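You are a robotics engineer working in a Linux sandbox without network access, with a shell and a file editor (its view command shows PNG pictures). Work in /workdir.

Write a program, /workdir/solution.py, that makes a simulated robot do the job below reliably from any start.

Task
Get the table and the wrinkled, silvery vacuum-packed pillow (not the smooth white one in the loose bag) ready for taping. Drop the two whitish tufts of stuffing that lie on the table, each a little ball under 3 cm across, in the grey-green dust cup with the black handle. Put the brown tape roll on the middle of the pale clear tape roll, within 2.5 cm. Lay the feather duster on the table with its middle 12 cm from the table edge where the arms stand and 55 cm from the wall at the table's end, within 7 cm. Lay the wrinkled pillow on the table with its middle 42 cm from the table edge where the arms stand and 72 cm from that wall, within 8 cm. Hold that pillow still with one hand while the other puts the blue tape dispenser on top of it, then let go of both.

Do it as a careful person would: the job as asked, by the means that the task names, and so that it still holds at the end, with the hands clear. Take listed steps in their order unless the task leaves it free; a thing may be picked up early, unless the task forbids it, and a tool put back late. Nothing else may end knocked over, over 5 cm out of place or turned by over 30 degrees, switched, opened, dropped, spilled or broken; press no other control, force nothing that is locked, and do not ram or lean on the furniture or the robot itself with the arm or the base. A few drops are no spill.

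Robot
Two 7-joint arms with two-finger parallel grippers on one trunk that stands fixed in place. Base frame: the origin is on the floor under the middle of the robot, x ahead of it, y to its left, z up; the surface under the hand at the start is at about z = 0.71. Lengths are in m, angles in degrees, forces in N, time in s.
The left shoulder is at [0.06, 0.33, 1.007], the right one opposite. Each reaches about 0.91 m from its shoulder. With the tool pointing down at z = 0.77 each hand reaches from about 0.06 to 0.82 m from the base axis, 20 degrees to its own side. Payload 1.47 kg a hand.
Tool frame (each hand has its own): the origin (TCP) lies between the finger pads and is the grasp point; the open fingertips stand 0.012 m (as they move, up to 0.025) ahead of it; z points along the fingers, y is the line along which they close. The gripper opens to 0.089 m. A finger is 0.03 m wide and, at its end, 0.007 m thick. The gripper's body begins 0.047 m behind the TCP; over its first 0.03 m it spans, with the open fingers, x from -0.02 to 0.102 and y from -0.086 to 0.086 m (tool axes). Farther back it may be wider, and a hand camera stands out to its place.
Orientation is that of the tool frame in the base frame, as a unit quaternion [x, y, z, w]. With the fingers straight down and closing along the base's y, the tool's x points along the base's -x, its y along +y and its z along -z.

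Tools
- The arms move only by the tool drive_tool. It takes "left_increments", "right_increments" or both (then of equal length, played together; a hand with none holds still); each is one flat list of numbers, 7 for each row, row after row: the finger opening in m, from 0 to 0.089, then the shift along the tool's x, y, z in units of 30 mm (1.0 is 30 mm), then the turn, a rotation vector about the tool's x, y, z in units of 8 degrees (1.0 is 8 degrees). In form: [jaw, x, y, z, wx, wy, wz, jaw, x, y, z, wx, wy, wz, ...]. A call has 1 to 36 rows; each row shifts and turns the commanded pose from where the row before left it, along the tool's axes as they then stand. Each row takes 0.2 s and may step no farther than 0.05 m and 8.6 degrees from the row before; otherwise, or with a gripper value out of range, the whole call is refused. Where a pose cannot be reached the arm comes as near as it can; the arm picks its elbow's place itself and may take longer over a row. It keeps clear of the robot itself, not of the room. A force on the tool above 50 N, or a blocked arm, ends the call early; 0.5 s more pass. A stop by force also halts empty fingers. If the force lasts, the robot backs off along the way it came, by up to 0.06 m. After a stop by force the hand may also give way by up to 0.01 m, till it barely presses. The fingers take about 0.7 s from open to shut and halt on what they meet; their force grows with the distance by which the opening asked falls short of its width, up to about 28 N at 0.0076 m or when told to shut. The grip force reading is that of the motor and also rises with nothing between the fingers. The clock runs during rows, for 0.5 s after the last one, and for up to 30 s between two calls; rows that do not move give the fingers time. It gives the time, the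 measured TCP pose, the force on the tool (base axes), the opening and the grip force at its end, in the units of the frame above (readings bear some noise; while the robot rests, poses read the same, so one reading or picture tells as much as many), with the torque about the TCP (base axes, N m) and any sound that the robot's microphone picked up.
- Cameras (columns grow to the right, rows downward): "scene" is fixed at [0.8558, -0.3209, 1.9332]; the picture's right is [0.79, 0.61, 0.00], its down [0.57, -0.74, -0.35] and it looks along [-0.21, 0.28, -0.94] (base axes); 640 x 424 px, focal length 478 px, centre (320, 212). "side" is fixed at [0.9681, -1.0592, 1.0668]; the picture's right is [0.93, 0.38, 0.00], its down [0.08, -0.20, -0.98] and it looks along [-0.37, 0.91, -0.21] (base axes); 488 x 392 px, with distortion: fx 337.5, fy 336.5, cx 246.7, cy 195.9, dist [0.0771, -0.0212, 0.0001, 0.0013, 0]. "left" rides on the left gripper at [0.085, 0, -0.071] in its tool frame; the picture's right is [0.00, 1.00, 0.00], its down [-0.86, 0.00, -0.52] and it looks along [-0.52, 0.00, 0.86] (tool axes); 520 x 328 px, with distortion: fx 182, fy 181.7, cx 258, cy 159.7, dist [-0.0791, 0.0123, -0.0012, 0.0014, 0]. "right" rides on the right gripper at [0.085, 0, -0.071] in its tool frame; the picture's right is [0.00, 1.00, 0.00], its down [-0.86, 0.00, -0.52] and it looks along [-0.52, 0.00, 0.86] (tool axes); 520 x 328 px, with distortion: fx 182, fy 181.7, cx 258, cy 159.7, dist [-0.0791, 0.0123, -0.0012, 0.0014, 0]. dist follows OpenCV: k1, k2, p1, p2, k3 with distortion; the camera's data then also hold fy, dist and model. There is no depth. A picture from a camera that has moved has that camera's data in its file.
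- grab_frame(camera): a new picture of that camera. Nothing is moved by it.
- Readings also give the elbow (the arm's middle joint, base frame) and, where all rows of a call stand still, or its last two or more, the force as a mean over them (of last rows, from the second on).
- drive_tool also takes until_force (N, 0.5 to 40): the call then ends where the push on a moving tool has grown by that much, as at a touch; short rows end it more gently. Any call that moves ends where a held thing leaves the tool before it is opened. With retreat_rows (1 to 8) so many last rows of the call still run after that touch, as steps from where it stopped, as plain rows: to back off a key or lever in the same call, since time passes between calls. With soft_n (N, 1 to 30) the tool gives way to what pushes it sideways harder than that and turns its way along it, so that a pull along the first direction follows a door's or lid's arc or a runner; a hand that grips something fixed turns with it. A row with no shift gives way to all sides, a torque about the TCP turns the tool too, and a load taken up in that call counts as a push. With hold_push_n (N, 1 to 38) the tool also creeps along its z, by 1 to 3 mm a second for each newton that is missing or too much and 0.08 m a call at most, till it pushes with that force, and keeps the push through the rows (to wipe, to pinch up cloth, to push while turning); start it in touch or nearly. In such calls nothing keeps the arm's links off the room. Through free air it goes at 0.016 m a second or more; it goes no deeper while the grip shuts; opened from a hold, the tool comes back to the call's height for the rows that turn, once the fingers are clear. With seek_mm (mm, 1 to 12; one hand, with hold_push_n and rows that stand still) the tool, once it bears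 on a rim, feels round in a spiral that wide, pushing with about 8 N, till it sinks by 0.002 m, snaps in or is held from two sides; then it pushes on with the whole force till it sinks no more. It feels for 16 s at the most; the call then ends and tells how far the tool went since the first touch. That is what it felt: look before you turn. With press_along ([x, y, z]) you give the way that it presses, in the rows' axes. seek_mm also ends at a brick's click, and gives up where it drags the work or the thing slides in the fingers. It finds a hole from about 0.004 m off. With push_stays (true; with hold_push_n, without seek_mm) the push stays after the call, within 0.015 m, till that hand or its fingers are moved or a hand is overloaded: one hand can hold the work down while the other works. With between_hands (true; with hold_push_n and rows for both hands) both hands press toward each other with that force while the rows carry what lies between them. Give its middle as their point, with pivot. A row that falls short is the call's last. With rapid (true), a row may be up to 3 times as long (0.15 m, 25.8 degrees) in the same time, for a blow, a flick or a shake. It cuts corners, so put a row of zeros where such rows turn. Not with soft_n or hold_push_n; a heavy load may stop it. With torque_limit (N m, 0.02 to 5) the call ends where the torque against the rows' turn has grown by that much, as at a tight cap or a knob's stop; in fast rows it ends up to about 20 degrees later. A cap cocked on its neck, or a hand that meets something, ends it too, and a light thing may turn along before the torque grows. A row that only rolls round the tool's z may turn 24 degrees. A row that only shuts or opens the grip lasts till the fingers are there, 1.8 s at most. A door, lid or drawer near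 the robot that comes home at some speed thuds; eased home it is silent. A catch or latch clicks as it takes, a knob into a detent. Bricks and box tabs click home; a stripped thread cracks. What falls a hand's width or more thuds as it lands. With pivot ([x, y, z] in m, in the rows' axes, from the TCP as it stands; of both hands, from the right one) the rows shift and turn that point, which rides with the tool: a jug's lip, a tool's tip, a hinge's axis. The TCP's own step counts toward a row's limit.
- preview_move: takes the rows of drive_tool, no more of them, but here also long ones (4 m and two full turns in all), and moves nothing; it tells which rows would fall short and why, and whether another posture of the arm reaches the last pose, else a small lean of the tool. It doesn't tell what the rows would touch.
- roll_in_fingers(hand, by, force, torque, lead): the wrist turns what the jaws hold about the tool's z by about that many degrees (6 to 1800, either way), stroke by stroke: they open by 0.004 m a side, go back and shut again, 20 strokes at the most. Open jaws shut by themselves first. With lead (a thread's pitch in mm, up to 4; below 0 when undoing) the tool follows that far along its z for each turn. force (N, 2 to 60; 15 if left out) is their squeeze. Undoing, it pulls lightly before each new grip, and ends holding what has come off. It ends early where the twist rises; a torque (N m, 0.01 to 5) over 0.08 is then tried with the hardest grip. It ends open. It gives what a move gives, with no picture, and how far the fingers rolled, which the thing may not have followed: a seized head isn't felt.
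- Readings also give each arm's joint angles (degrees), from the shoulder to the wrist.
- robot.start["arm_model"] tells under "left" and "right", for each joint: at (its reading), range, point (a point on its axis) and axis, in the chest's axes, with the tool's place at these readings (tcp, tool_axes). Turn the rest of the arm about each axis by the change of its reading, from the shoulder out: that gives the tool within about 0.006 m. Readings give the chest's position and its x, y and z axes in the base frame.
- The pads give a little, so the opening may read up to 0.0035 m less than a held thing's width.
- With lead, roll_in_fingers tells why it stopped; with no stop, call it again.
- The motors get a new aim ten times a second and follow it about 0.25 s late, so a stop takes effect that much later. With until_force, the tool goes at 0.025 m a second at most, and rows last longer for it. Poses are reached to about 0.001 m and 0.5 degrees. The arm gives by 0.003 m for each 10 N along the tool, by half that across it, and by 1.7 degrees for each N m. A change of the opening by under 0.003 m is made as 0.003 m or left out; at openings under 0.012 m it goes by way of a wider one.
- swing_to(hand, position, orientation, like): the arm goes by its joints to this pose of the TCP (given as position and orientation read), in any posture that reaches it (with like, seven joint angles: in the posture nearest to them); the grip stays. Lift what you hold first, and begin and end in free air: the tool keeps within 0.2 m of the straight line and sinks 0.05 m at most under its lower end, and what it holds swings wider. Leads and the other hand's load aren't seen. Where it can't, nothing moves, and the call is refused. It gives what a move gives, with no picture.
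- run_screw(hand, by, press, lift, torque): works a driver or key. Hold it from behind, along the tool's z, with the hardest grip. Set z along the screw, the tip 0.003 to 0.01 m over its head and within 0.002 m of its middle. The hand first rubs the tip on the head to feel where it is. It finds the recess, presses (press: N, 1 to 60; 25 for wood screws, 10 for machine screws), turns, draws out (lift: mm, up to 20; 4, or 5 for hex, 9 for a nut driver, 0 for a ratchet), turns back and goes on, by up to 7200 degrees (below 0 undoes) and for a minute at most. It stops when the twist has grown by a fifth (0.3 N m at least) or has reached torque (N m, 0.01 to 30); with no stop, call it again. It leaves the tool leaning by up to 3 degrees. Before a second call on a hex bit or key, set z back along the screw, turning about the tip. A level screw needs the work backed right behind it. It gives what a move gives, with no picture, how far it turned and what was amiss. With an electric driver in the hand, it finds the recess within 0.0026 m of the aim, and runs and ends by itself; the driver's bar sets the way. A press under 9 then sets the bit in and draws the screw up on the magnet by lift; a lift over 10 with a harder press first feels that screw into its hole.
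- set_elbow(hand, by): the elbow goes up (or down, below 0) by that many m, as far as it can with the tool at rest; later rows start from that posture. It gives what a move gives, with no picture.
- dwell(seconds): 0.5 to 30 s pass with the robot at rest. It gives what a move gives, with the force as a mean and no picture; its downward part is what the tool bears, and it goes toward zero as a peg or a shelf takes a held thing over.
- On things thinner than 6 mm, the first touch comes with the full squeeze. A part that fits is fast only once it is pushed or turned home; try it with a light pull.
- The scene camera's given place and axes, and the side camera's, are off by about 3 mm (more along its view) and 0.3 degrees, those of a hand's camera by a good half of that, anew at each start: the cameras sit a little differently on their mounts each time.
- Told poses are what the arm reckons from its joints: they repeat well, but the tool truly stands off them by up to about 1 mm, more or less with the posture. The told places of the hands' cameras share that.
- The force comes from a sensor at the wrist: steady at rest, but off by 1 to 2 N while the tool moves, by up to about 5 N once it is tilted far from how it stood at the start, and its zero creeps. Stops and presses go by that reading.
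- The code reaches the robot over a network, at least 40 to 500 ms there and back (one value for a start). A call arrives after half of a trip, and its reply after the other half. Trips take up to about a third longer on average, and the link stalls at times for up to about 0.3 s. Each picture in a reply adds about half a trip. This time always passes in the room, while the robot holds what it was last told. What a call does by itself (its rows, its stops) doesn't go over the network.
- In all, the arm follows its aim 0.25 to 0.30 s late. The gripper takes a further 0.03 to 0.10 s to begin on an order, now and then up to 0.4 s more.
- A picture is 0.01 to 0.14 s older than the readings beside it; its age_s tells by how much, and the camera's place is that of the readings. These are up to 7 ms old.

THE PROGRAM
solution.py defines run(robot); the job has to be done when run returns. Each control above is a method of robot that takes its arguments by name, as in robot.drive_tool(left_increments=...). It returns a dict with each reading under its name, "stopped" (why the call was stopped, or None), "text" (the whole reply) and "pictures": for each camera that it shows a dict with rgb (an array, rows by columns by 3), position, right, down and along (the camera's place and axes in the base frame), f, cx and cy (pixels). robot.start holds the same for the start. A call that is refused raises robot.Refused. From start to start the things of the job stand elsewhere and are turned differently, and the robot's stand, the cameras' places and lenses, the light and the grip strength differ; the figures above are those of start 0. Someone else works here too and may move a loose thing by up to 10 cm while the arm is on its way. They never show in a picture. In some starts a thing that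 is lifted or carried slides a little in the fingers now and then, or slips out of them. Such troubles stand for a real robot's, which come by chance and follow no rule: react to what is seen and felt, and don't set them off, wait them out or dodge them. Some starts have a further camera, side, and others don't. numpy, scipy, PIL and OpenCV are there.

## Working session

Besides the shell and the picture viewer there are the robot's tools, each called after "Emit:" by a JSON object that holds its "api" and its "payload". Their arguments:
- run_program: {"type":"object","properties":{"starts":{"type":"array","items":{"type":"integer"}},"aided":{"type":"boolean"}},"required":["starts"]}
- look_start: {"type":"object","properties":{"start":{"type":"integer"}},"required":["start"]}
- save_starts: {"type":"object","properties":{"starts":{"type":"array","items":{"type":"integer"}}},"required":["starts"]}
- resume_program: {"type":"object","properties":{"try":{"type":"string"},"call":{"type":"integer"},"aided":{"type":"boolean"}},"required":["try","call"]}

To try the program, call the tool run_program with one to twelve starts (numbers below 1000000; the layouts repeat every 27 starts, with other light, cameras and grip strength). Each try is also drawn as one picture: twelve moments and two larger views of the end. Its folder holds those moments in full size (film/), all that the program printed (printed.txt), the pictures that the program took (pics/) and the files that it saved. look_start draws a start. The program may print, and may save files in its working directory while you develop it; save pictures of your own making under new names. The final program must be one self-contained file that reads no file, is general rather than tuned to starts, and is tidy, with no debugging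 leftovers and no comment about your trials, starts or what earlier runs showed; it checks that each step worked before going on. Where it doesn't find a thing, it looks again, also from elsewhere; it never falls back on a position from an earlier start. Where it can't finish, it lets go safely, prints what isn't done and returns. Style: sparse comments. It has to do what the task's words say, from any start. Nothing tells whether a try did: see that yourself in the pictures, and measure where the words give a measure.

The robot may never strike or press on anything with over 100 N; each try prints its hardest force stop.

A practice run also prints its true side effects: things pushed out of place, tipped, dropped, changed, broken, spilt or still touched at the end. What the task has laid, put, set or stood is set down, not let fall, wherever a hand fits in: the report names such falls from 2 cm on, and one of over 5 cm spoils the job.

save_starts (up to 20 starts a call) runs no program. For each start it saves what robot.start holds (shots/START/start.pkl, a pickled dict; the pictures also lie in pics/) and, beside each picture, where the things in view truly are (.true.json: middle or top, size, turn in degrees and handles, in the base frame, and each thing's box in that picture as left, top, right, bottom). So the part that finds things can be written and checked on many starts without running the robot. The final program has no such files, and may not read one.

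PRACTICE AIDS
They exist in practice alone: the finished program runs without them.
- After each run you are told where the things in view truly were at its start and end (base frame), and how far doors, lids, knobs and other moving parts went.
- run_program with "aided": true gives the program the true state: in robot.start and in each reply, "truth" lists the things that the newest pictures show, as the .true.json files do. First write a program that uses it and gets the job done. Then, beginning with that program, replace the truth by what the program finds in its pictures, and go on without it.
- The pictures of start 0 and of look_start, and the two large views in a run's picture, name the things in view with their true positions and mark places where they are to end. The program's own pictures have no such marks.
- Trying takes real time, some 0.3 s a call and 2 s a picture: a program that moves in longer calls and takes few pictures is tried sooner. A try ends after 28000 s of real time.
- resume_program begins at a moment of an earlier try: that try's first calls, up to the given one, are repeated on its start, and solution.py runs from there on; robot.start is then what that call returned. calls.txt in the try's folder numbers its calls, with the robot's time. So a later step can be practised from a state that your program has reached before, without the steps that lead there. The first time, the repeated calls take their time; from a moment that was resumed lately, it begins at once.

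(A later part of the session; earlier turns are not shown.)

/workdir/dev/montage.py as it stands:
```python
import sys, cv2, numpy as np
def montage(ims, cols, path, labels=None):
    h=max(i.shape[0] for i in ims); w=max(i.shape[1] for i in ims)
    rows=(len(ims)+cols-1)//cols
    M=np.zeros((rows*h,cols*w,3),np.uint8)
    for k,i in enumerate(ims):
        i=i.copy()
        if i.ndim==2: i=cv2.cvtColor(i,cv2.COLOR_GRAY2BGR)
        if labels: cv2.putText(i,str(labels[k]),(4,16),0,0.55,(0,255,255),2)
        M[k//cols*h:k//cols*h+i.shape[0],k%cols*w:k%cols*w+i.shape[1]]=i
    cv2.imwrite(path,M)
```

View /workdir/view/tufts.png

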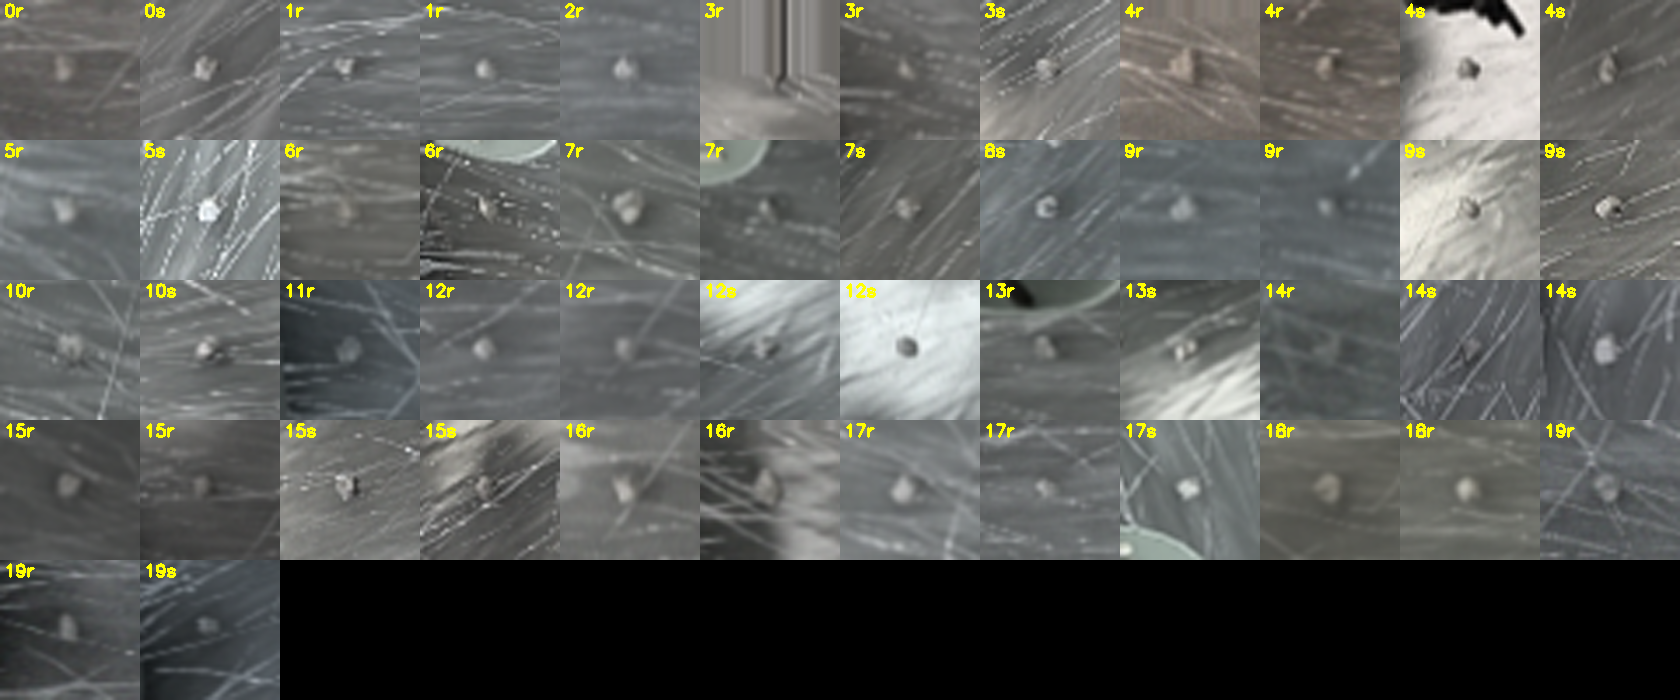

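```bash
cd /workdir
cat > dev/explib.py <<'EOF'
import time, pickle, json
import numpy as np, cv2
from scipy.spatial.transform import Rotation as Rot
np.set_printoptions(precision=4, suppress=True, linewidth=200)

def down(yaw=0.0, lean=0.0, side=0.0):
    """yaw 0: camera toward the robot. lean>0: fingers point away from the camera side"""
    return (Rot.from_euler('z', yaw, degrees=True) * Rot.from_euler('y', -lean, degrees=True) * Rot.from_euler('x', side, degrees=True) * Rot.from_quat([0, 1, 0, 0]))

class Bot:
    def __init__(s, robot):
        s.r = robot; s.last = robot.start; s.jaw = {'left': .089, 'right': .089}; s.n = 0; s.truth = robot.start.get('truth')
    def pose(s, h):
        return np.array(s.last[h + '_position']), Rot.from_quat(s.last[h + '_orientation'])
    def take(s, rep):
        if 'left_position' in rep: s.last = rep
        if rep.get('truth'): s.truth = rep['truth']
        return rep
    def rows(s, h, p1, r1, jaw, step=.04, turn=8., n=None):
        p0, r0 = s.pose(h)
        p1 = p0 if p1 is None else np.array(p1, float); r1 = r0 if r1 is None else r1
        rv = (r0.inv() * r1).as_rotvec()
        if n is None: n = max(1, int(np.ceil(max(np.linalg.norm(p1 - p0) / step, np.degrees(np.linalg.norm(rv)) / turn))))
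        out = []
        for i in range(n):
            r = r0 * Rot.from_rotvec(rv * i / n)
            out.append([jaw, *(r.inv().apply((p1 - p0) / n) / .03), *(np.degrees(rv) / n / 8)])
        return out
    def go(s, h, p=None, r=None, jaw=None, step=.04, wait=0, **kw):
        if jaw is not None: s.jaw[h] = jaw
        rows = s.rows(h, p, r, s.jaw[h], step) + [[s.jaw[h], 0, 0, 0, 0, 0, 0]] * wait
        for i in range(0, len(rows), 36):
            rep = s.take(s.r.drive_tool(**{h + '_increments': [float(v) for row in rows[i:i + 36] for v in row]}, **kw))
            if rep['stopped']: break
        q, o = s.pose(h)
        print(f"t={rep['time']:.1f} {h} to {None if p is None else np.round(p,4)} at {q} rot err {0 if r is None else np.degrees((o.inv()*r).magnitude()):.2f} F {rep[h+'_force']} T {rep[h+'_wrist_torque']} w {rep[h+'_gripper_width']} g {rep[h+'_grip_force']} J {rep[h+'_joint angles']} stop {rep['stopped']} pics {list(rep.get('pictures',{}))}")
        return rep
    def pic(s, cam, name=None):
        rep = s.r.grab_frame(camera=cam)
        if rep.get('truth'): s.truth = rep['truth']
        p = rep['pictures'][cam]
        if name: cv2.imwrite(f'x_{name}.png', p['rgb'][..., ::-1])
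        return p
    def find(s, name):
        t = s.truth['things'] if isinstance(s.truth, dict) else s.truth
        return [x for x in t if x['name'] == name and 'moves' not in x]
EOF
cat > dev/e1.py <<'EOF'
def run(robot):
    b = Bot(robot)
    print(type(b.truth), str(b.truth)[:300])
    print([m for m in dir(robot) if not m.startswith('_')])
    rep = b.go('right', [0.45, -0.28, 0.92], down(0))
    print(rep['text']); print(rep.keys())
    rep = robot.grab_frame(camera='right'); print(rep['text']); print(rep.keys())
    b.go('right', [0.43, -0.27, 0.80], down(0)); b.pic('right', 'tuft')
    b.go('right', [0.45, -0.2, 0.95], down(0))
    b.go('right', [0.65, -0.1, 0.95], down(0)); b.pic('right', 'pillow')
    print(robot.preview_move(right_increments=[float(v) for r in b.rows('right', [0.95, -0.1, 0.8], down(0), .089, n=6) for v in r]))
    b.go('left', [0.65, 0.36, 0.95], down(0)); b.pic('left', 'duster')
    b.go('left', [0.75, 0.36, 0.88], down(0, 20)); b.pic('left', 'duster2')
    b.go('left', [0.83, 0.36, 0.85], down(0, 30)); b.pic('left', 'duster3')
    b.go('left', [0.75, 0.2, 0.85], down(0, 10)); b.pic('left', 'tail')
    b.go('left', [0.40, 0.12, 0.85], down(0, 0)); b.pic('left', 'disp')
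    b.go('left', [0.40, 0.2, 0.85], down(60, 0)); b.pic('left', 'disp2')
    b.go('left', [0.50, 0.4, 0.85], down(0, 0)); b.pic('left', 'roll')
    b.pic('side'); b.pic('scene')
EOF
cat dev/explib.py dev/e1.py > solution.py
```

```text
(no output)
```

Emit:
{"api": "run_program", "payload": {"starts": [0], "aided": true}}

```text
start 0: the program ran to its end; ended at 28 s after 24 calls; force stops 0; side effects: none; picture: runs/004_start0/film.png
truly, at the start (base frame, m): stuffing tuft middle [0.405, -0.268, 0.715], turned 31.0 degrees; dust cup middle [0.353, -0.454, 0.771], turned 63.0 degrees; stuffing tuft middle [0.658, -0.406, 0.715], turned -114.0 degrees; packing tape roll middle [0.55, 0.468, 0.734], turned 0.0 degrees; packing tape roll middle [0.322, 0.398, 0.734], turned -9.0 degrees; feather duster middle [0.93, 0.386, 0.727], turned -170.0 degrees; packing table back strip top [0.315, -0.25, 0.71], turned 90.0 degrees; vacuum-packed pillow middle [0.82, -0.059, 0.74]; packing table middle [0.64, -0.207, 0.355], turned 90.0 degrees; tape dispenser middle [0.38, 0.118, 0.74], turned 42.0 degrees; packing tape roll middle [0.403, 0.095, 0.74], turned to 0.0 degrees (shut 0.0, open 360.0); tape brake middle [0.377, 0.066, 0.74], turned to -0.0 degrees (shut 0.0, open 2.0); shipping label middle [0.5, 0.14, 0.71], turned -98.0 degrees
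truly, at the end (base frame, m): stuffing tuft middle [0.405, -0.268, 0.715], turned 31.0 degrees; dust cup middle [0.353, -0.454, 0.771], turned 63.0 degrees; stuffing tuft middle [0.658, -0.406, 0.715], turned -114.0 degrees; packing tape roll middle [0.55, 0.468, 0.734], turned 0.0 degrees; packing tape roll middle [0.322, 0.398, 0.734], turned -9.0 degrees; feather duster middle [0.93, 0.386, 0.727], turned -170.0 degrees; packing table back strip top [0.315, -0.25, 0.71], turned 90.0 degrees; vacuum-packed pillow middle [0.82, -0.059, 0.74]; packing table middle [0.64, -0.207, 0.355], turned 90.0 degrees; tape dispenser middle [0.38, 0.118, 0.74], turned 42.0 degrees; shipping label middle [0.5, 0.14, 0.71], turned -98.0 degrees; packing tape roll middle [0.403, 0.095, 0.74], turned to 0.0 degrees (shut 0.0, open 360.0); tape brake middle [0.377, 0.066, 0.74], turned to -0.0 degrees (shut 0.0, open 2.0); bag bundle middle [0.769, 0.548, 0.78]
truly, parts that move: packing tape roll turns from 0 (shut) to 360 (open) degrees: 0 at the start, 0 to 0 on the way, 0 at the end; tape brake turns from 0 (shut) to 2 (open) degrees: -0 at the start, -0 to -0 on the way, -0 at the end
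59, 0.74], 'corners': [[0.684, 0.144, 0.743], [0.756, -0.303, 0.743], [0.949, -0.288, 0.735], [0.817, 0.282, 0.71]], 'top_z': 0.775}, {'name': 'packing table', 'centre': [0.64, -0.207, 0.355], 'size': [1.626, 0.92, 0.71], 'yaw': 90.0, 'tilt': 0, 'foot_top_z': [0.0, 0.71]}, {'name': 'tape dispenser', 'centre': [0.38, 0.118, 0.74], 'size': [0.078, 0.139, 0.06], 'yaw': 42.0, 'tilt': 0, 'foot_top_z': [0.71, 0.77]}, {'name': 'packing tape roll', 'centre': [0.403, 0.095, 0.74], 'moves': 'turns', 'axis': [0.0, 0.0, 1.0], 'pivot': [0.403, 0.095, 0.74], 'now': 0.0, 'shut_open': [0.0, 360.0]}, {'name': 'shipping label', 'centre': [0.5, 0.14, 0.71], 'size': [0.1, 0.06, 0.0], 'yaw': -98.0, 'tilt': 0, 'foot_top_z': [0.71, 0.71]}, {'name': 'tape brake', 'centre': [0.377, 0.066, 0.74], 'moves': 'turns', 'axis': [0.0, 0.0, 1.0], 'pivot': [0.338, 0.113, 0.74], 'now': -0.0, 'shut_open': [0.0, 2.0]}], 'pictures': {}}
t=10.6 left to [0.65 0.36 0.95] at [0.3977 0.2389 1.078 ] rot err 0.41 F [0.1, 0.1, 0.0] T [-0.01, 0.02, -0.01] w 0.0889 g 0.1 J [82.1, -42.6, -45.5, 121.0, -28.7, 91.4, -135.2] stop stopped in row 1 (left hand): the arm was blocked; the commanded pose is now the measured one pics []
t=14.3 left to [0.75 0.36 0.88] at [0.7484 0.3644 0.8787] rot err 0.65 F [-0.6, 0.6, 0.0] T [-0.09, -0.08, -0.04] w 0.0889 g 0.0 J [133.3, -54.7, -117.0, 86.5, -61.2, 52.8, -150.4] stop None pics []
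t=16.1 left to [0.83 0.36 0.85] at [0.8298 0.3586 0.8515] rot err 0.25 F [-0.9, 0.5, 0.1] T [-0.08, -0.1, -0.04] w 0.0889 g 0.1 J [143.5, -66.0, -122.1, 70.7, -69.8, 43.9, -150.6] stop None pics []
t=18.4 left to [0.75 0.2  0.85] at [0.7502 0.2004 0.8494] rot err 0.27 F [-0.3, -0.1, 0.4] T [-0.01, -0.01, 0.0] w 0.0889 g 0.0 J [158.0, -62.3, -119.9, 69.0, -58.6, 67.6, -143.6] stop None pics []
t=21.6 left to [0.4  0.12 0.85] at [0.3992 0.1199 0.8501] rot err 0.26 F [0.4, 0.0, -0.3] T [-0.01, 0.06, -0.01] w 0.0889 g 0.1 J [119.1, -35.7, -84.8, 138.4, -45.4, 54.9, -114.4] stop None pics []
t=24.4 left to [0.4  0.2  0.85] at [0.4007 0.2003 0.8497] rot err 0.28 F [0.1, 0.0, 0.0] T [-0.01, 0.02, -0.01] w 0.0889 g 0.1 J [93.5, -29.0, -73.0, 146.0, -37.3, 49.6, -71.0] stop None pics []
t=27.1 left to [0.5  0.4  0.85] at [0.4321 0.2632 0.8504] rot err 40.97 F [0.0, 0.1, 0.0] T [-0.02, 0.0, -0.01] w 0.0889 g 0.1 J [89.7, -32.4, -78.7, 142.9, -41.4, 52.2, -97.6] stop stopped in row 4 (left hand): the arm was blocked (forearm on something outside); the commanded pose is now the measured one pics []
```

```bash
cd /workdir; ls runs/004_start0 runs/004_start0/*/ | head -70 | tr '\n' ' '; cut -c1-420 runs/004_start0/printed.txt | head -64; cat runs/004_start0/calls.txt | cut -c1-150 | head -8
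```

```text
runs/004_start0: calls.txt film film.png pics printed.txt solution.py x_disp.png x_disp2.png x_duster.png x_duster2.png x_duster3.png x_pillow.png x_roll.png x_tail.png x_tuft.png  runs/004_start0/film/: 00_0s.png 01_6s.png 02_6s.png 03_14s.png 04_14s.png 05_22s.png 06_22s.png 07_27s.png 08_27s.png 09_28s.png 10_28s.png 11_28s.png  runs/004_start0/pics/: 000_left.json 000_left.png 000_right.json 000_right.png 000_scene.json 000_scene.png 000_side.json 000_side.png 002_right.json 002_right.png 004_right.json 004_right.png 008_right.json 008_right.png 011_left.json 011_left.png 014_left.json 014_left.png 016_left.json 016_left.png 018_left.json 018_left.png 021_left.json 021_left.png 023_left.json 023_left.png 026_left.json 026_left.png 027_side.json 027_side.png 028_scene.json 028_scene.png <class 'list'> [{'name': 'stuffing tuft', 'centre': [0.405, -0.268, 0.715], 'size': [0.02, 0.019, 0.014], 'yaw': 31.0, 'tilt': 24, 'foot_top_z': [0.704, 0.727]}, {'name': 'dust cup', 'centre': [0.353, -0.454, 0.771], 'size': [0.168, 0.214, 0.123], 'yaw': 63.0, 'tilt': 0, 'foot_top_z': [0.71, 0.833]}, {'name': 'stu
['Refused', 'start']
t=1.9 right to [ 0.45 -0.28  0.92] at [ 0.45   -0.2802  0.92  ] rot err 0.16 F [0.0, 0.1, 0.2] T [-0.02, 0.0, 0.0] w 0.0889 g 0.1 J [51.8, -15.5, -42.7, 136.8, -12.6, 55.3, -162.7] stop None pics []
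time: 1.9
left_position: [0.3968, 0.238, 1.0781]
left_orientation: [-0.003, 1.0, -0.002, 0.0]
left_force: [0.2, 0.2, -0.1]
left_wrist_torque: [-0.03, 0.02, 0.0]
left_gripper_width: 0.0889
left_grip_force: 0.0
left_joint angles: [49.6, -28.9, -26.2, 122.7, -12.2, 83.7, -152.0]
left_elbow: [0.0129, 0.4209, 1.2862]
right_position: [0.45, -0.2802, 0.92]
right_orientation: [-0.001, 1.0, 0.001, 0.0]
right_force: [0.0, 0.1, 0.2]
right_wrist_torque: [-0.02, 0.0, 0.0]
right_gripper_width: 0.0889
right_grip_force: 0.1
right_joint angles: [51.8, -15.5, -42.7, 136.8, -12.6, 55.3, -162.7]
right_elbow: [0.0631, -0.3838, 1.3]
right joints allow a turn about the tool's z of: [350.0, -50.0]
chest position: [0.0004, 0.0, 1.0069]
chest axes: [[1.0, 0.0, -0.0001], [0.0, 1.0, 0.0], [0.0001, 0.0, 1.0]]
dict_keys(['stopped', 'text', 'time', 'left_position', 'left_orientation', 'left_force', 'left_wrist_torque', 'left_gripper_width', 'left_grip_force', 'left_joint angles', 'left_elbow', 'right_position', 'right_orientation', 'right_force', 'right_wrist_torque', 'right_gripper_width', 'right_grip_force', 'right_joint angles', 'right_elbow', "right joints allow a turn about the tool's z of", 'chest position', 'chest ax
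taken
dict_keys(['stopped', 'text', 'taken', 'truth', 'pictures'])
t=4.0 right to [ 0.43 -0.27  0.8 ] at [ 0.4295 -0.2705  0.8001] rot err 0.00 F [-0.2, -0.2, 0.1] T [0.03, -0.02, 0.0] w 0.0889 g 0.0 J [54.6, 0.6, -45.4, 148.4, 0.9, 31.2, -171.5] stop None pics []
t=6.2 right to [ 0.45 -0.2   0.95] at [ 0.4496 -0.199   0.9502] rot err 0.11 F [-0.2, 0.3, -0.1] T [-0.05, -0.03, 0.0] w 0.0889 g 0.0 J [59.3, -12.8, -38.5, 130.4, -9.3, 60.1, -153.9] stop None pics []
t=8.2 right to [ 0.65 -0.1   0.95] at [ 0.651  -0.1006  0.9498] rot err 0.32 F [0.3, 0.2, -0.1] T [-0.03, 0.02, 0.0] w 0.0889 g 0.0 J [43.9, 38.8, -35.0, 71.4, 21.5, 76.4, -170.1] stop None pics []
{'stopped': None, 'text': 'right hand would fall short: row 2, 3, 4, 5, 6 (row 2: the arm is stretched; short by 0.024 m and 0.0 degrees; no clear posture reaches the last pose from here)', 'right hand would fall short': 'row 2, 3, 4, 5, 6 (row 2: the arm is stretched; short by 0.024 m and 0.0 degrees; no clear posture reaches the last pose from here)', 'truth': [{'name': 'stuffing tuft', 'centre': [0.405, -0.268, 0.
t=10.6 left to [0.65 0.36 0.95] at [0.3977 0.2389 1.078 ] rot err 0.41 F [0.1, 0.1, 0.0] T [-0.01, 0.02, -0.01] w 0.0889 g 0.1 J [82.1, -42.6, -45.5, 121.0, -28.7, 91.4, -135.2] stop stopped in row 1 (left hand): the arm was blocked; the commanded pose is now the measured one pics []
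t=14.3 left to [0.75 0.36 0.88] at [0.7484 0.3644 0.8787] rot err 0.65 F [-0.6, 0.6, 0.0] T [-0.09, -0.08, -0.04] w 0.0889 g 0.0 J [133.3, -54.7, -117.0, 86.5, -61.2, 52.8, -150.4] stop None pics []
t=16.1 left to [0.83 0.36 0.85] at [0.8298 0.3586 0.8515] rot err 0.25 F [-0.9, 0.5, 0.1] T [-0.08, -0.1, -0.04] w 0.0889 g 0.1 J [143.5, -66.0, -122.1, 70.7, -69.8, 43.9, -150.6] stop None pics []
t=18.4 left to [0.75 0.2  0.85] at [0.7502 0.2004 0.8494] rot err 0.27 F [-0.3, -0.1, 0.4] T [-0.01, -0.01, 0.0] w 0.0889 g 0.0 J [158.0, -62.3, -119.9, 69.0, -58.6, 67.6, -143.6] stop None pics []
t=21.6 left to [0.4  0.12 0.85] at [0.3992 0.1199 0.8501] rot err 0.26 F [0.4, 0.0, -0.3] T [-0.01, 0.06, -0.01] w 0.0889 g 0.1 J [119.1, -35.7, -84.8, 138.4, -45.4, 54.9, -114.4] stop None pics []
t=24.4 left to [0.4  0.2  0.85] at [0.4007 0.2003 0.8497] rot err 0.28 F [0.1, 0.0, 0.0] T [-0.01, 0.02, -0.01] w 0.0889 g 0.1 J [93.5, -29.0, -73.0, 146.0, -37.3, 49.6, -71.0] stop None pics []
t=27.1 left to [0.5  0.4  0.85] at [0.4321 0.2632 0.8504] rot err 40.97 F [0.0, 0.1, 0.0] T [-0.02, 0.0, -0.01] w 0.0889 g 0.1 J [89.7, -32.4, -78.7, 142.9, -41.4, 52.2, -97.6] stop stopped in row 4 (left hand): the arm was blocked (forearm on something outside); the commanded pose is now the measured one pics []
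1 1.9 s drive_tool
2 2.2 s grab_frame
3 4.0 s drive_tool
4 4.2 s grab_frame
5 6.2 s drive_tool
6 8.2 s drive_tool
7 8.5 s grab_frame
8 8.9 s preview_move
```

View /workdir/runs/004_start0/film.png

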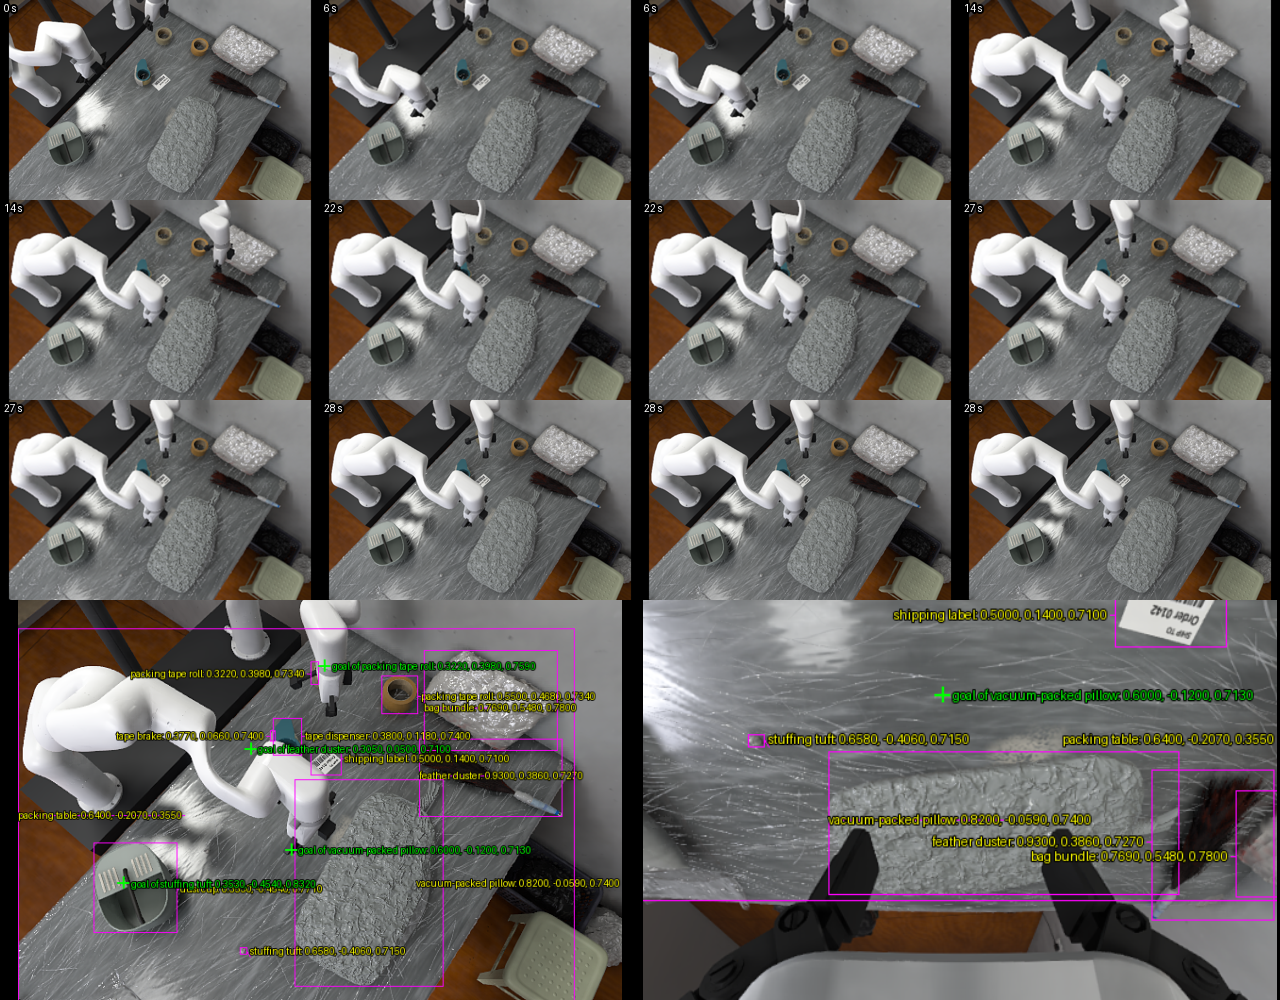

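```bash
cd /workdir; python3 - <<'EOF'
import sys; sys.path.insert(0,'dev')
from montage import *
ns=['tuft','pillow','duster2','duster3','tail','disp']
montage([cv2.resize(cv2.imread(f'runs/004_start0/x_{n}.png'),None,fx=1.6,fy=1.6,interpolation=cv2.INTER_CUBIC) for n in ns],2,'view/a.png',ns)
EOF
```

```text
(no output)
```

View /workdir/view/a.png

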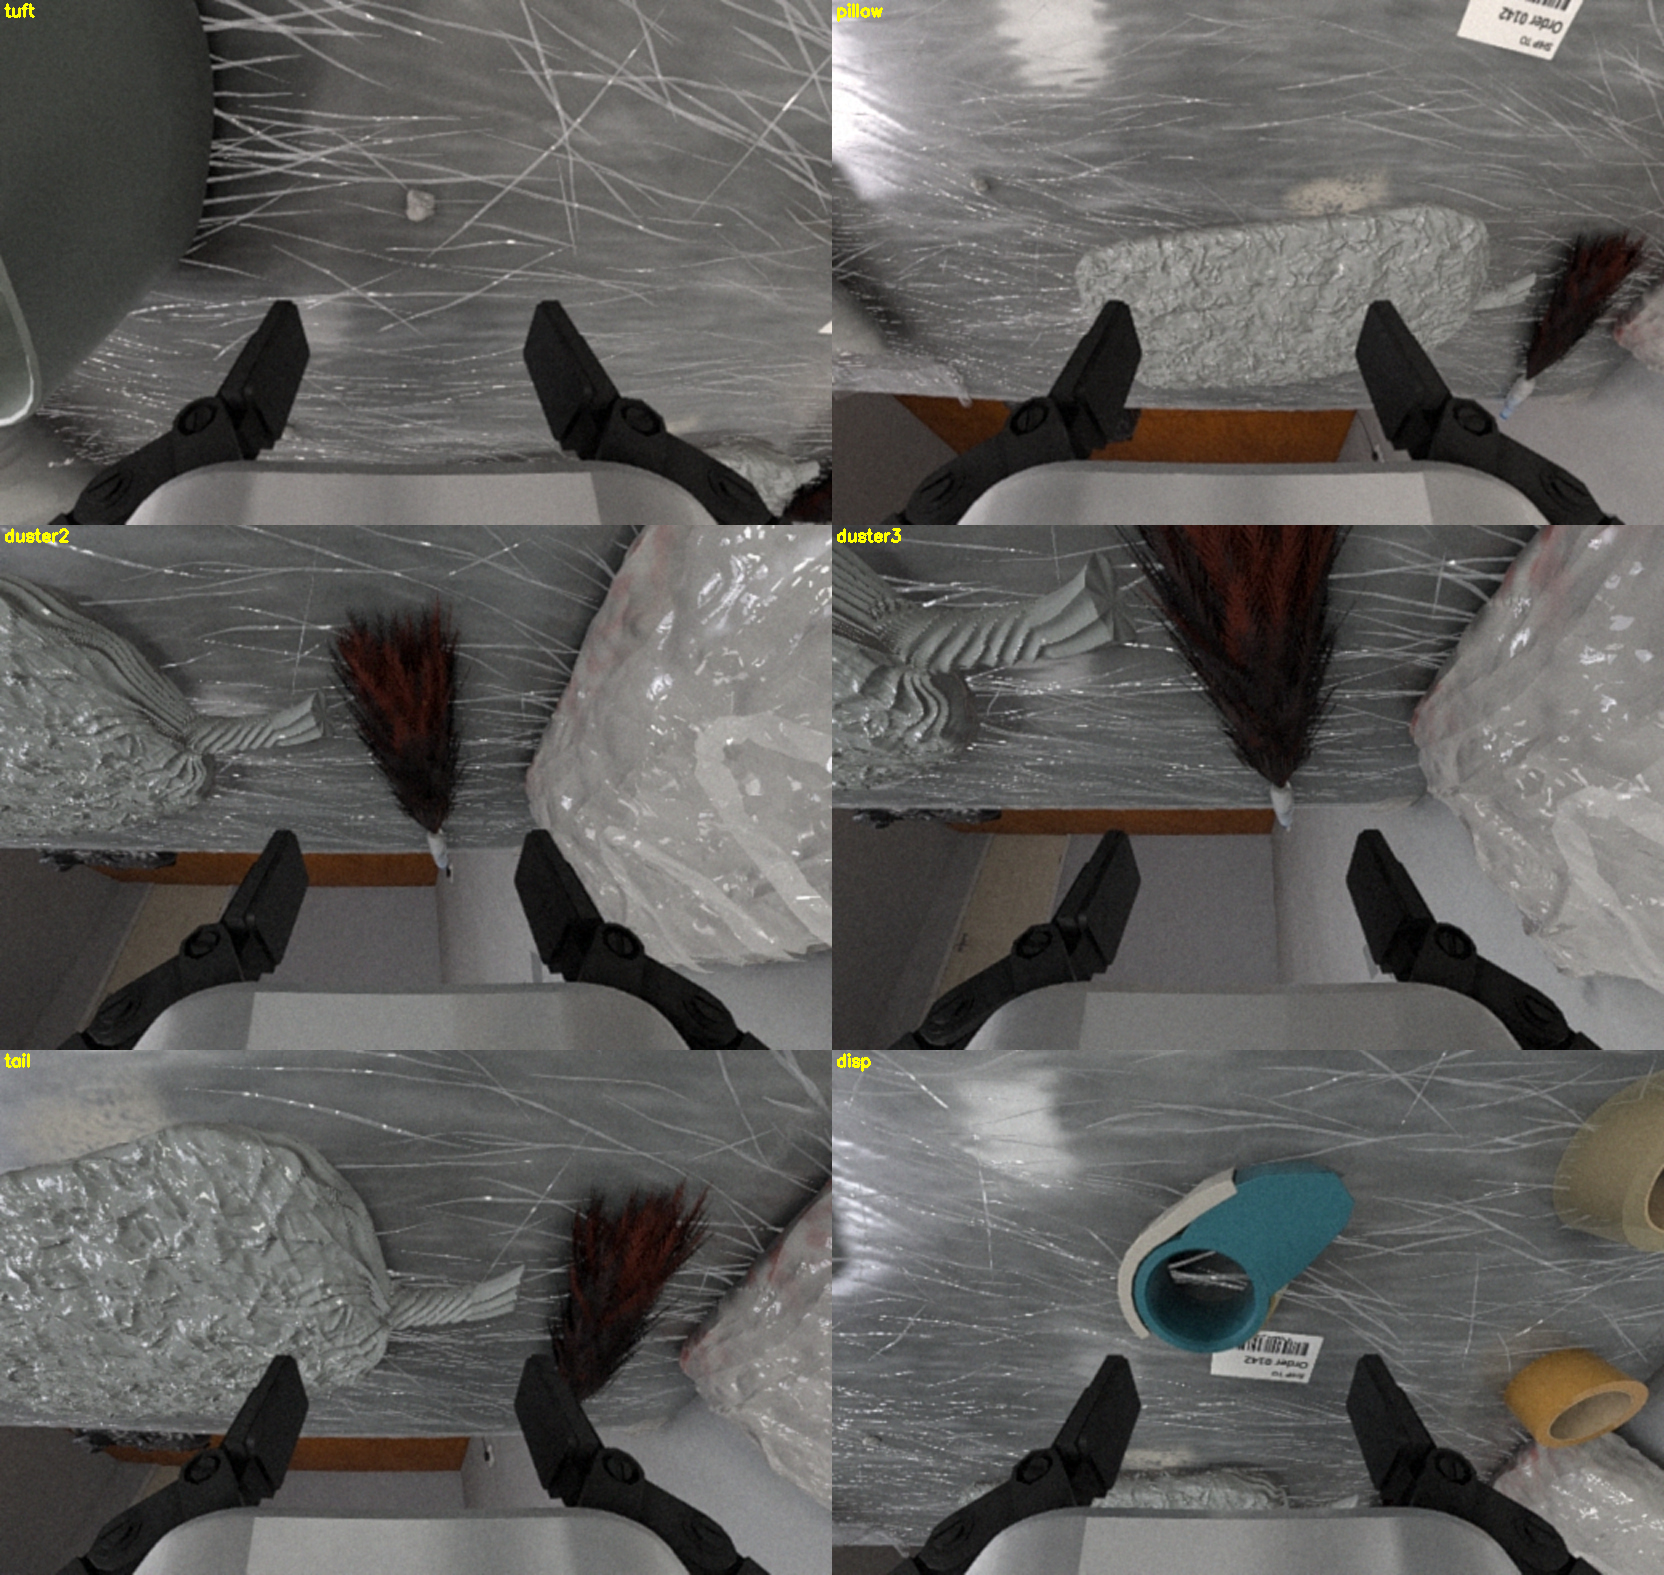

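```bash
cd /workdir; cat >> dev/explib.py <<'EOF'

class Arm:
    def __init__(s, start, hand):
        m = start['arm_model'][hand]
        o, A = np.array(start['chest position']), np.array(start['chest axes']).T
        s.at = np.radians(m['at']); s.lim = np.radians(m['range'])
        s.pts = np.array(m['point']) @ A.T + o; s.ax = np.array(m['axis']) @ A.T
        s.ax /= np.linalg.norm(s.ax, axis=1)[:, None]
        s.tcp = A @ m['tcp'] + o; s.R = Rot.from_matrix(A @ np.array(m['tool_axes']).T).as_matrix()
    def fk(s, q):
        R, t = np.eye(3), np.zeros(3); pts, axs = [], []
        for k in range(7):
            pts.append(R @ s.pts[k] + t); axs.append(R @ s.ax[k])
            Q = cv2.Rodrigues(s.ax[k] * (q[k] - s.at[k]))[0]
            t = t + R @ (s.pts[k] - Q @ s.pts[k]); R = R @ Q
        return R @ s.tcp + t, R @ s.R, np.array(pts), np.array(axs)
    def ik(s, p, R, q, pref=None, it=60):
        q = np.array(q, float)
        for i in range(it):
            c, Rc, pts, axs = s.fk(q)
            e = np.r_[p - c, 0.3 * cv2.Rodrigues(R @ Rc.T)[0].ravel()]
            J = np.vstack([np.cross(axs, c - pts).T, 0.3 * axs.T])
            Ji = J.T @ np.linalg.inv(J @ J.T + 1e-5 * np.eye(6))
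            dq = Ji @ e
            if pref is not None and i < it - 10:
                g = np.zeros(7); g[2] = pref - q[2]; g[4] = -q[4] * .3
                dq += 0.5 * (np.eye(7) - Ji @ J) @ g
            dq *= min(1, 0.3 / (np.abs(dq).max() + 1e-9))
            q = np.clip(q + dq, s.lim[:, 0], s.lim[:, 1])
        return q, np.linalg.norm(e)
EOF
python3 - <<'EOF'
exec(open('dev/explib.py').read())
st=pickle.load(open('shots/0/start.pkl','rb'))
A=Arm(st,'left')
print(A.fk(np.radians([133.3, -54.7, -117.0, 86.5, -61.2, 52.8, -150.4]))[0])
print(A.fk(np.radians([82.1, -42.6, -45.5, 121.0, -28.7, 91.4, -135.2]))[2])
print(A.fk(np.radians([89.7, -32.4, -78.7, 142.9, -41.4, 52.2, -97.6]))[2])
print(A.fk(np.zeros(7)))
print(Arm(st,'right').fk(np.zeros(7)))
for p,yaw,lean in [([.4,.25,1.0],180,0),([.4,.25,1.0],90,0),([.26,.42,.74],180,0),([.26,.18,.74],180,0),([.35,.63,.74],180,0),([.3,.05,.74],90,0),([.8,.36,.73],180,0),([.85,.37,.73],180,-20),([.9,.38,.73],180,-35),([.93,.385,.73],180,-45),([.96,.385,.73],180,-55),([.96,.49,.73],180,-55),([1.0,.40,.73],180,-65),([.83,.23,.72],180,-10),([.83,.23,.72],180,-20)]:
    q,e=A.ik(np.array(p),down(yaw,lean).as_matrix(),np.radians([0,0,0,90,0,80,0]),0)
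    print(p,yaw,lean,np.degrees(q).round(0),round(e,4),A.fk(q)[2][3],down(yaw,lean).as_matrix()[:,2])
for k in range(40):
    s=pickle.load(open(f'shots/{k}/start.pkl','rb')); print(k,s['left_joint angles'],s['right_joint angles']) if k<27 else 0
EOF
```

```text
[0.7489 0.3643 0.879 ]
[[0.0603 0.33   1.0069]
 [0.0603 0.33   1.0069]
 [0.0329 0.5265 1.2226]
 [0.0737 0.5048 1.2474]
 [0.3433 0.2934 1.3248]
 [0.3433 0.2934 1.3248]
 [0.3976 0.2399 1.228 ]]
[[0.0603 0.33   1.0069]
 [0.0603 0.33   1.0069]
 [0.0594 0.487  1.2543]
 [0.1109 0.4786 1.2598]
 [0.3751 0.3144 1.0968]
 [0.3751 0.3144 1.0968]
 [0.4323 0.2639 1.0001]]
(array([-0.0408,  0.33  ,  1.8893]), array([[-1.    ,  0.0003, -0.    ],
       [-0.0003, -1.    , -0.0001],
       [-0.    , -0.0001,  1.    ]]), array([[ 0.0603,  0.33  ,  1.0069],
       [ 0.0603,  0.33  ,  1.0069],
       [ 0.0602,  0.33  ,  1.2999],
       [ 0.1127,  0.33  ,  1.2999],
       [ 0.0351,  0.33  ,  1.6424],
       [ 0.0351,  0.33  ,  1.6424],
       [-0.0408,  0.33  ,  1.7395]]), array([[ 0.    ,  0.    , -1.    ],
       [-0.0004,  1.    ,  0.    ],
       [-0.    ,  0.    , -1.    ],
       [-0.0004,  1.    ,  0.    ],
       [ 0.0001,  0.0001, -1.    ],
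       [-0.0003,  1.    ,  0.    ],
       [ 0.0001,  0.0001, -1.    ]]))
(array([-0.0405, -0.3301,  1.8893]), array([[-1.    ,  0.0004,  0.0001],
       [-0.0004, -1.    , -0.0001],
       [ 0.0001, -0.0001,  1.    ]]), array([[ 0.0605, -0.33  ,  1.0069],
       [ 0.0605, -0.33  ,  1.0069],
       [ 0.0606, -0.33  ,  1.2999],
       [ 0.113 , -0.33  ,  1.2999],
       [ 0.0356, -0.33  ,  1.6425],
       [ 0.0356, -0.33  ,  1.6425],
       [-0.0404, -0.3301,  1.7395]]), array([[ 0.    ,  0.    ,  1.    ],
       [-0.0004,  1.    ,  0.    ],
       [ 0.0001,  0.0001,  1.    ],
       [-0.0004,  1.    ,  0.    ],
       [ 0.0001, -0.0001,  1.    ],
       [-0.0004,  1.    ,  0.0001],
       [ 0.0001, -0.0001,  1.    ]]))
[0.4, 0.25, 1.0] 180 0 [ 13. -25.   0. 135.  -0.  69.  13.] 0.0 [-0.0125  0.3472  1.295 ] [ 0.  0. -1.]
[0.4, 0.25, 1.0] 90 0 [ 13. -25.   0. 135.  -0.  69. -77.] 0.0 [-0.0126  0.3472  1.295 ] [ 0.  0. -1.]
[0.26, 0.42, 0.74] 180 0 [-24. -11.   0. 179.  -0.  13. -24.] 0.0 [0.0541 0.3272 1.3044] [ 0.  0. -1.]
[0.26, 0.18, 0.74] 180 0 [ 37.  -6.   0. 173.  -0.  13.  37.] 0.0 [0.0782 0.3166 1.3037] [ 0.  0. -1.]
[0.35, 0.63, 0.74] 180 0 [-46.  17.  -0. 140.  -0.  23. -46.] 0.0 [0.1546 0.4277 1.2718] [ 0.  0. -1.]
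[0.3, 0.05, 0.74] 90 0 [ 49.  11.   0. 150.  -0.  19. -41.] 0.0 [0.1296 0.249  1.2848] [ 0.  0. -1.]
[0.8, 0.36, 0.73] 180 0 [-2. 82.  0. 25. -0. 74. -2.] 0.0212 [0.3575 0.3421 0.9981] [ 0.  0. -1.]
[0.85, 0.37, 0.73] 180 -20 [-3. 75.  0. 43.  1. 42. -4.] 0.0 [0.3565 0.3467 1.0301] [ 0.342  -0.     -0.9397]
[0.9, 0.38, 0.73] 180 -35 [-4. 88.  1. 26.  3. 30. -6.] 0.0 [0.3539 0.3495 0.9624] [ 0.5736 -0.     -0.8192]
[0.93, 0.385, 0.73] 180 -45 [-5. 91.  4. 27.  1. 17. -8.] 0.0173 [0.3515 0.3509 0.9491] [ 0.7071 -0.     -0.7071]
[0.96, 0.385, 0.73] 180 -55 [ -6.  90.   8.  36.   0.  -0. -11.] 0.0365 [0.3527 0.3534 0.957 ] [ 0.8192 -0.     -0.5736]
[0.96, 0.49, 0.73] 180 -55 [-15.  91.  20.  33.   4.   4. -31.] 0.0522 [0.347  0.3886 0.9524] [ 0.8192 -0.     -0.5736]
[1.0, 0.4, 0.73] 180 -65 [ -8. 101.  18.  20.  -1.  -4. -21.] 0.0901 [0.337  0.3525 0.8998] [ 0.9063 -0.     -0.4226]
[0.83, 0.23, 0.72] 180 -10 [ 8. 80. -1. 31. -1. 58.  8.] 0.0142 [0.3551 0.2895 1.0053] [ 0.1736 -0.     -0.9848]
[0.83, 0.23, 0.72] 180 -20 [ 9. 71. -1. 53. -3. 36. 10.] 0.0 [0.3511 0.2875 1.0538] [ 0.342  -0.     -0.9397]
0 [49.6, -28.9, -26.2, 122.7, -12.2, 83.7, -152.1] [58.9, -25.1, -21.0, 119.0, -8.7, 84.5, -139.5]
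1 [56.6, -43.9, -31.3, 125.3, -21.1, 93.8, -148.6] [45.5, -14.8, -7.3, 115.3, -1.9, 79.4, -141.2]
2 [-40.8, -30.6, 25.8, 128.3, 13.0, 80.0, 159.4] [35.0, -10.8, 3.9, 108.4, 0.7, 82.4, -141.2]
3 [-54.0, -46.1, 33.9, 118.4, 24.3, 101.4, 156.1] [26.7, 5.5, 11.1, 89.7, -1.1, 84.9, -142.3]
4 [49.3, -31.3, -27.3, 128.3, -14.0, 80.3, -152.1] [83.3, -24.6, -48.8, 115.7, -18.5, 81.4, -140.1]
5 [48.9, -36.3, -26.4, 121.5, -15.2, 91.8, -153.3] [42.0, -12.7, -3.6, 106.6, -0.8, 86.1, -141.4]
6 [38.6, -33.6, -20.3, 126.9, -11.1, 85.1, -157.6] [36.7, -9.2, 3.3, 107.9, 0.6, 81.2, -140.1]
7 [75.4, -44.9, -41.0, 122.4, -27.6, 94.1, -138.4] [36.2, -9.5, 3.7, 111.0, 0.8, 78.4, -140.2]
8 [65.8, -40.6, -34.9, 117.9, -22.0, 96.7, -144.8] [43.5, -15.0, -6.2, 104.4, -1.7, 90.4, -142.5]
9 [82.9, -45.5, -44.5, 120.6, -30.2, 94.7, -134.3] [83.3, -19.6, -49.2, 113.8, -14.9, 79.6, -141.5]
10 [57.5, -32.7, -20.7, 117.2, -11.0, 93.6, -140.9] [37.8, -12.4, 0.7, 112.7, 0.1, 79.6, -141.6]
11 [39.0, -32.8, -20.4, 126.7, -11.0, 84.5, -157.3] [35.4, -11.5, 3.2, 109.7, 0.6, 81.7, -141.6]
12 [64.4, -45.2, -33.0, 117.7, -23.3, 101.4, -145.1] [24.8, 7.3, 14.2, 83.8, -1.8, 89.0, -141.1]
13 [62.1, -29.4, -23.4, 116.4, -11.1, 90.9, -138.8] [45.1, -15.3, -7.2, 117.5, -1.9, 77.7, -141.4]
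14 [49.9, -34.8, -26.8, 121.6, -14.9, 90.2, -152.7] [35.4, -10.7, 2.6, 99.5, 0.5, 91.1, -142.0]
15 [69.8, -36.2, -36.5, 111.4, -20.8, 98.5, -144.1] [37.4, -10.9, 1.4, 105.7, 0.3, 85.3, -141.2]
16 [-78.0, -15.2, 49.9, 100.7, 11.6, 89.2, 150.7] [28.0, 8.6, 12.5, 90.9, -1.9, 80.7, -139.3]
17 [77.2, -39.3, -41.5, 116.6, -25.0, 94.5, -139.1] [44.6, -14.0, -6.3, 110.3, -1.5, 83.7, -141.3]
18 [49.5, -32.4, -27.5, 128.2, -14.6, 81.4, -152.0] [84.0, -22.3, -49.9, 116.2, -17.1, 79.1, -140.4]
19 [67.4, -41.5, -25.7, 116.4, -16.9, 101.8, -135.9] [46.2, -14.8, -7.8, 113.1, -2.0, 81.6, -141.1]
20 [58.9, -41.2, -43.8, 123.2, -27.1, 89.2, -156.6] [25.9, 7.2, 13.6, 91.0, -1.7, 82.0, -140.3]
21 [63.3, -40.6, -23.9, 117.6, -15.3, 100.2, -137.8] [44.5, -12.7, 4.5, 101.4, 1.0, 91.3, -131.0]
22 [-31.5, -23.3, 17.9, 121.0, 7.0, 81.3, 163.9] [36.1, -9.2, 3.6, 104.6, 0.6, 84.5, -140.3]
23 [66.7, -42.2, -34.2, 115.3, -22.6, 100.8, -144.6] [53.7, -19.6, -15.8, 115.3, -5.2, 83.6, -140.6]
24 [50.2, -32.5, -27.1, 124.3, -14.3, 85.3, -152.1] [58.4, -21.3, -19.6, 109.0, -7.0, 91.1, -140.1]
25 [-75.1, -27.6, 50.7, 102.9, 21.1, 95.0, 154.0] [36.9, -8.8, 3.7, 111.6, 0.5, 77.2, -139.6]
26 [67.1, -39.2, -26.8, 120.1, -16.5, 95.7, -136.0] [53.0, -17.1, -14.3, 110.3, -4.4, 86.3, -140.7]
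```

```bash
cd /workdir; cat >> dev/explib.py <<'EOF'

def swing(b, h, p, r):
    A = Arm(b.r.start, h) if not hasattr(b, 'arms') else b.arms[h]
    q, e = A.ik(np.array(p, float), r.as_matrix(), np.radians([0, 0, 0, 90, 0, 80, 0]), 0)
    rep = b.take(b.r.swing_to(hand=h, position=list(map(float, p)), orientation=list(map(float, r.as_quat())), like=list(map(float, np.degrees(q)))))
    print(f"t={rep['time']:.1f} swing", h, np.degrees(q).round(1), rep[h + '_joint angles'], rep[h + '_position'], rep['stopped'])
def show(b, *names):
    b.pic('scene')
    for n in names:
        for t in b.find(n): print('   ', {k: v for k, v in t.items() if k not in ('box', 'size')})
EOF
cat > dev/e2.py <<'EOF'
def run(robot):
    b = Bot(robot)
    swing(b, 'left', [0.45, 0.33, 1.0], down(180))
    swing(b, 'right', [0.45, -0.33, 1.0], down(180))
    b.pic('left', 'l0'); b.pic('right', 'r0')
    R = down(190, -22)
    z = R.as_matrix()[:, 2]
    p = np.array([0.84, 0.370, 0.728])
    b.go('left', p - 0.14 * z, R); b.pic('left', 'd0')
    b.go('left', p - 0.04 * z, R); b.pic('left', 'd1')
    b.go('left', p, R, step=.01, until_force=5); b.pic('left', 'd2')
    show(b, 'feather duster')
    b.go('left', p, R, jaw=0, wait=5); b.pic('left', 'd3')
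    show(b, 'feather duster')
    b.go('left', p + [0, 0, .03], R, step=.01, wait=3); b.pic('left', 'd4'); b.pic('side', 's4')
    show(b, 'feather duster')
    b.go('left', p + [-0.03, 0, .09], R, step=.01, wait=3); b.pic('left', 'd5'); b.pic('side', 's5')
    show(b, 'feather duster')
    b.go('left', p + [-0.2, -0.05, .12], R, step=.02, wait=10); b.pic('left', 'd6'); b.pic('side', 's6')
    show(b, 'feather duster')
EOF
cat dev/explib.py dev/e2.py > solution.py
```

```text
(no output)
```

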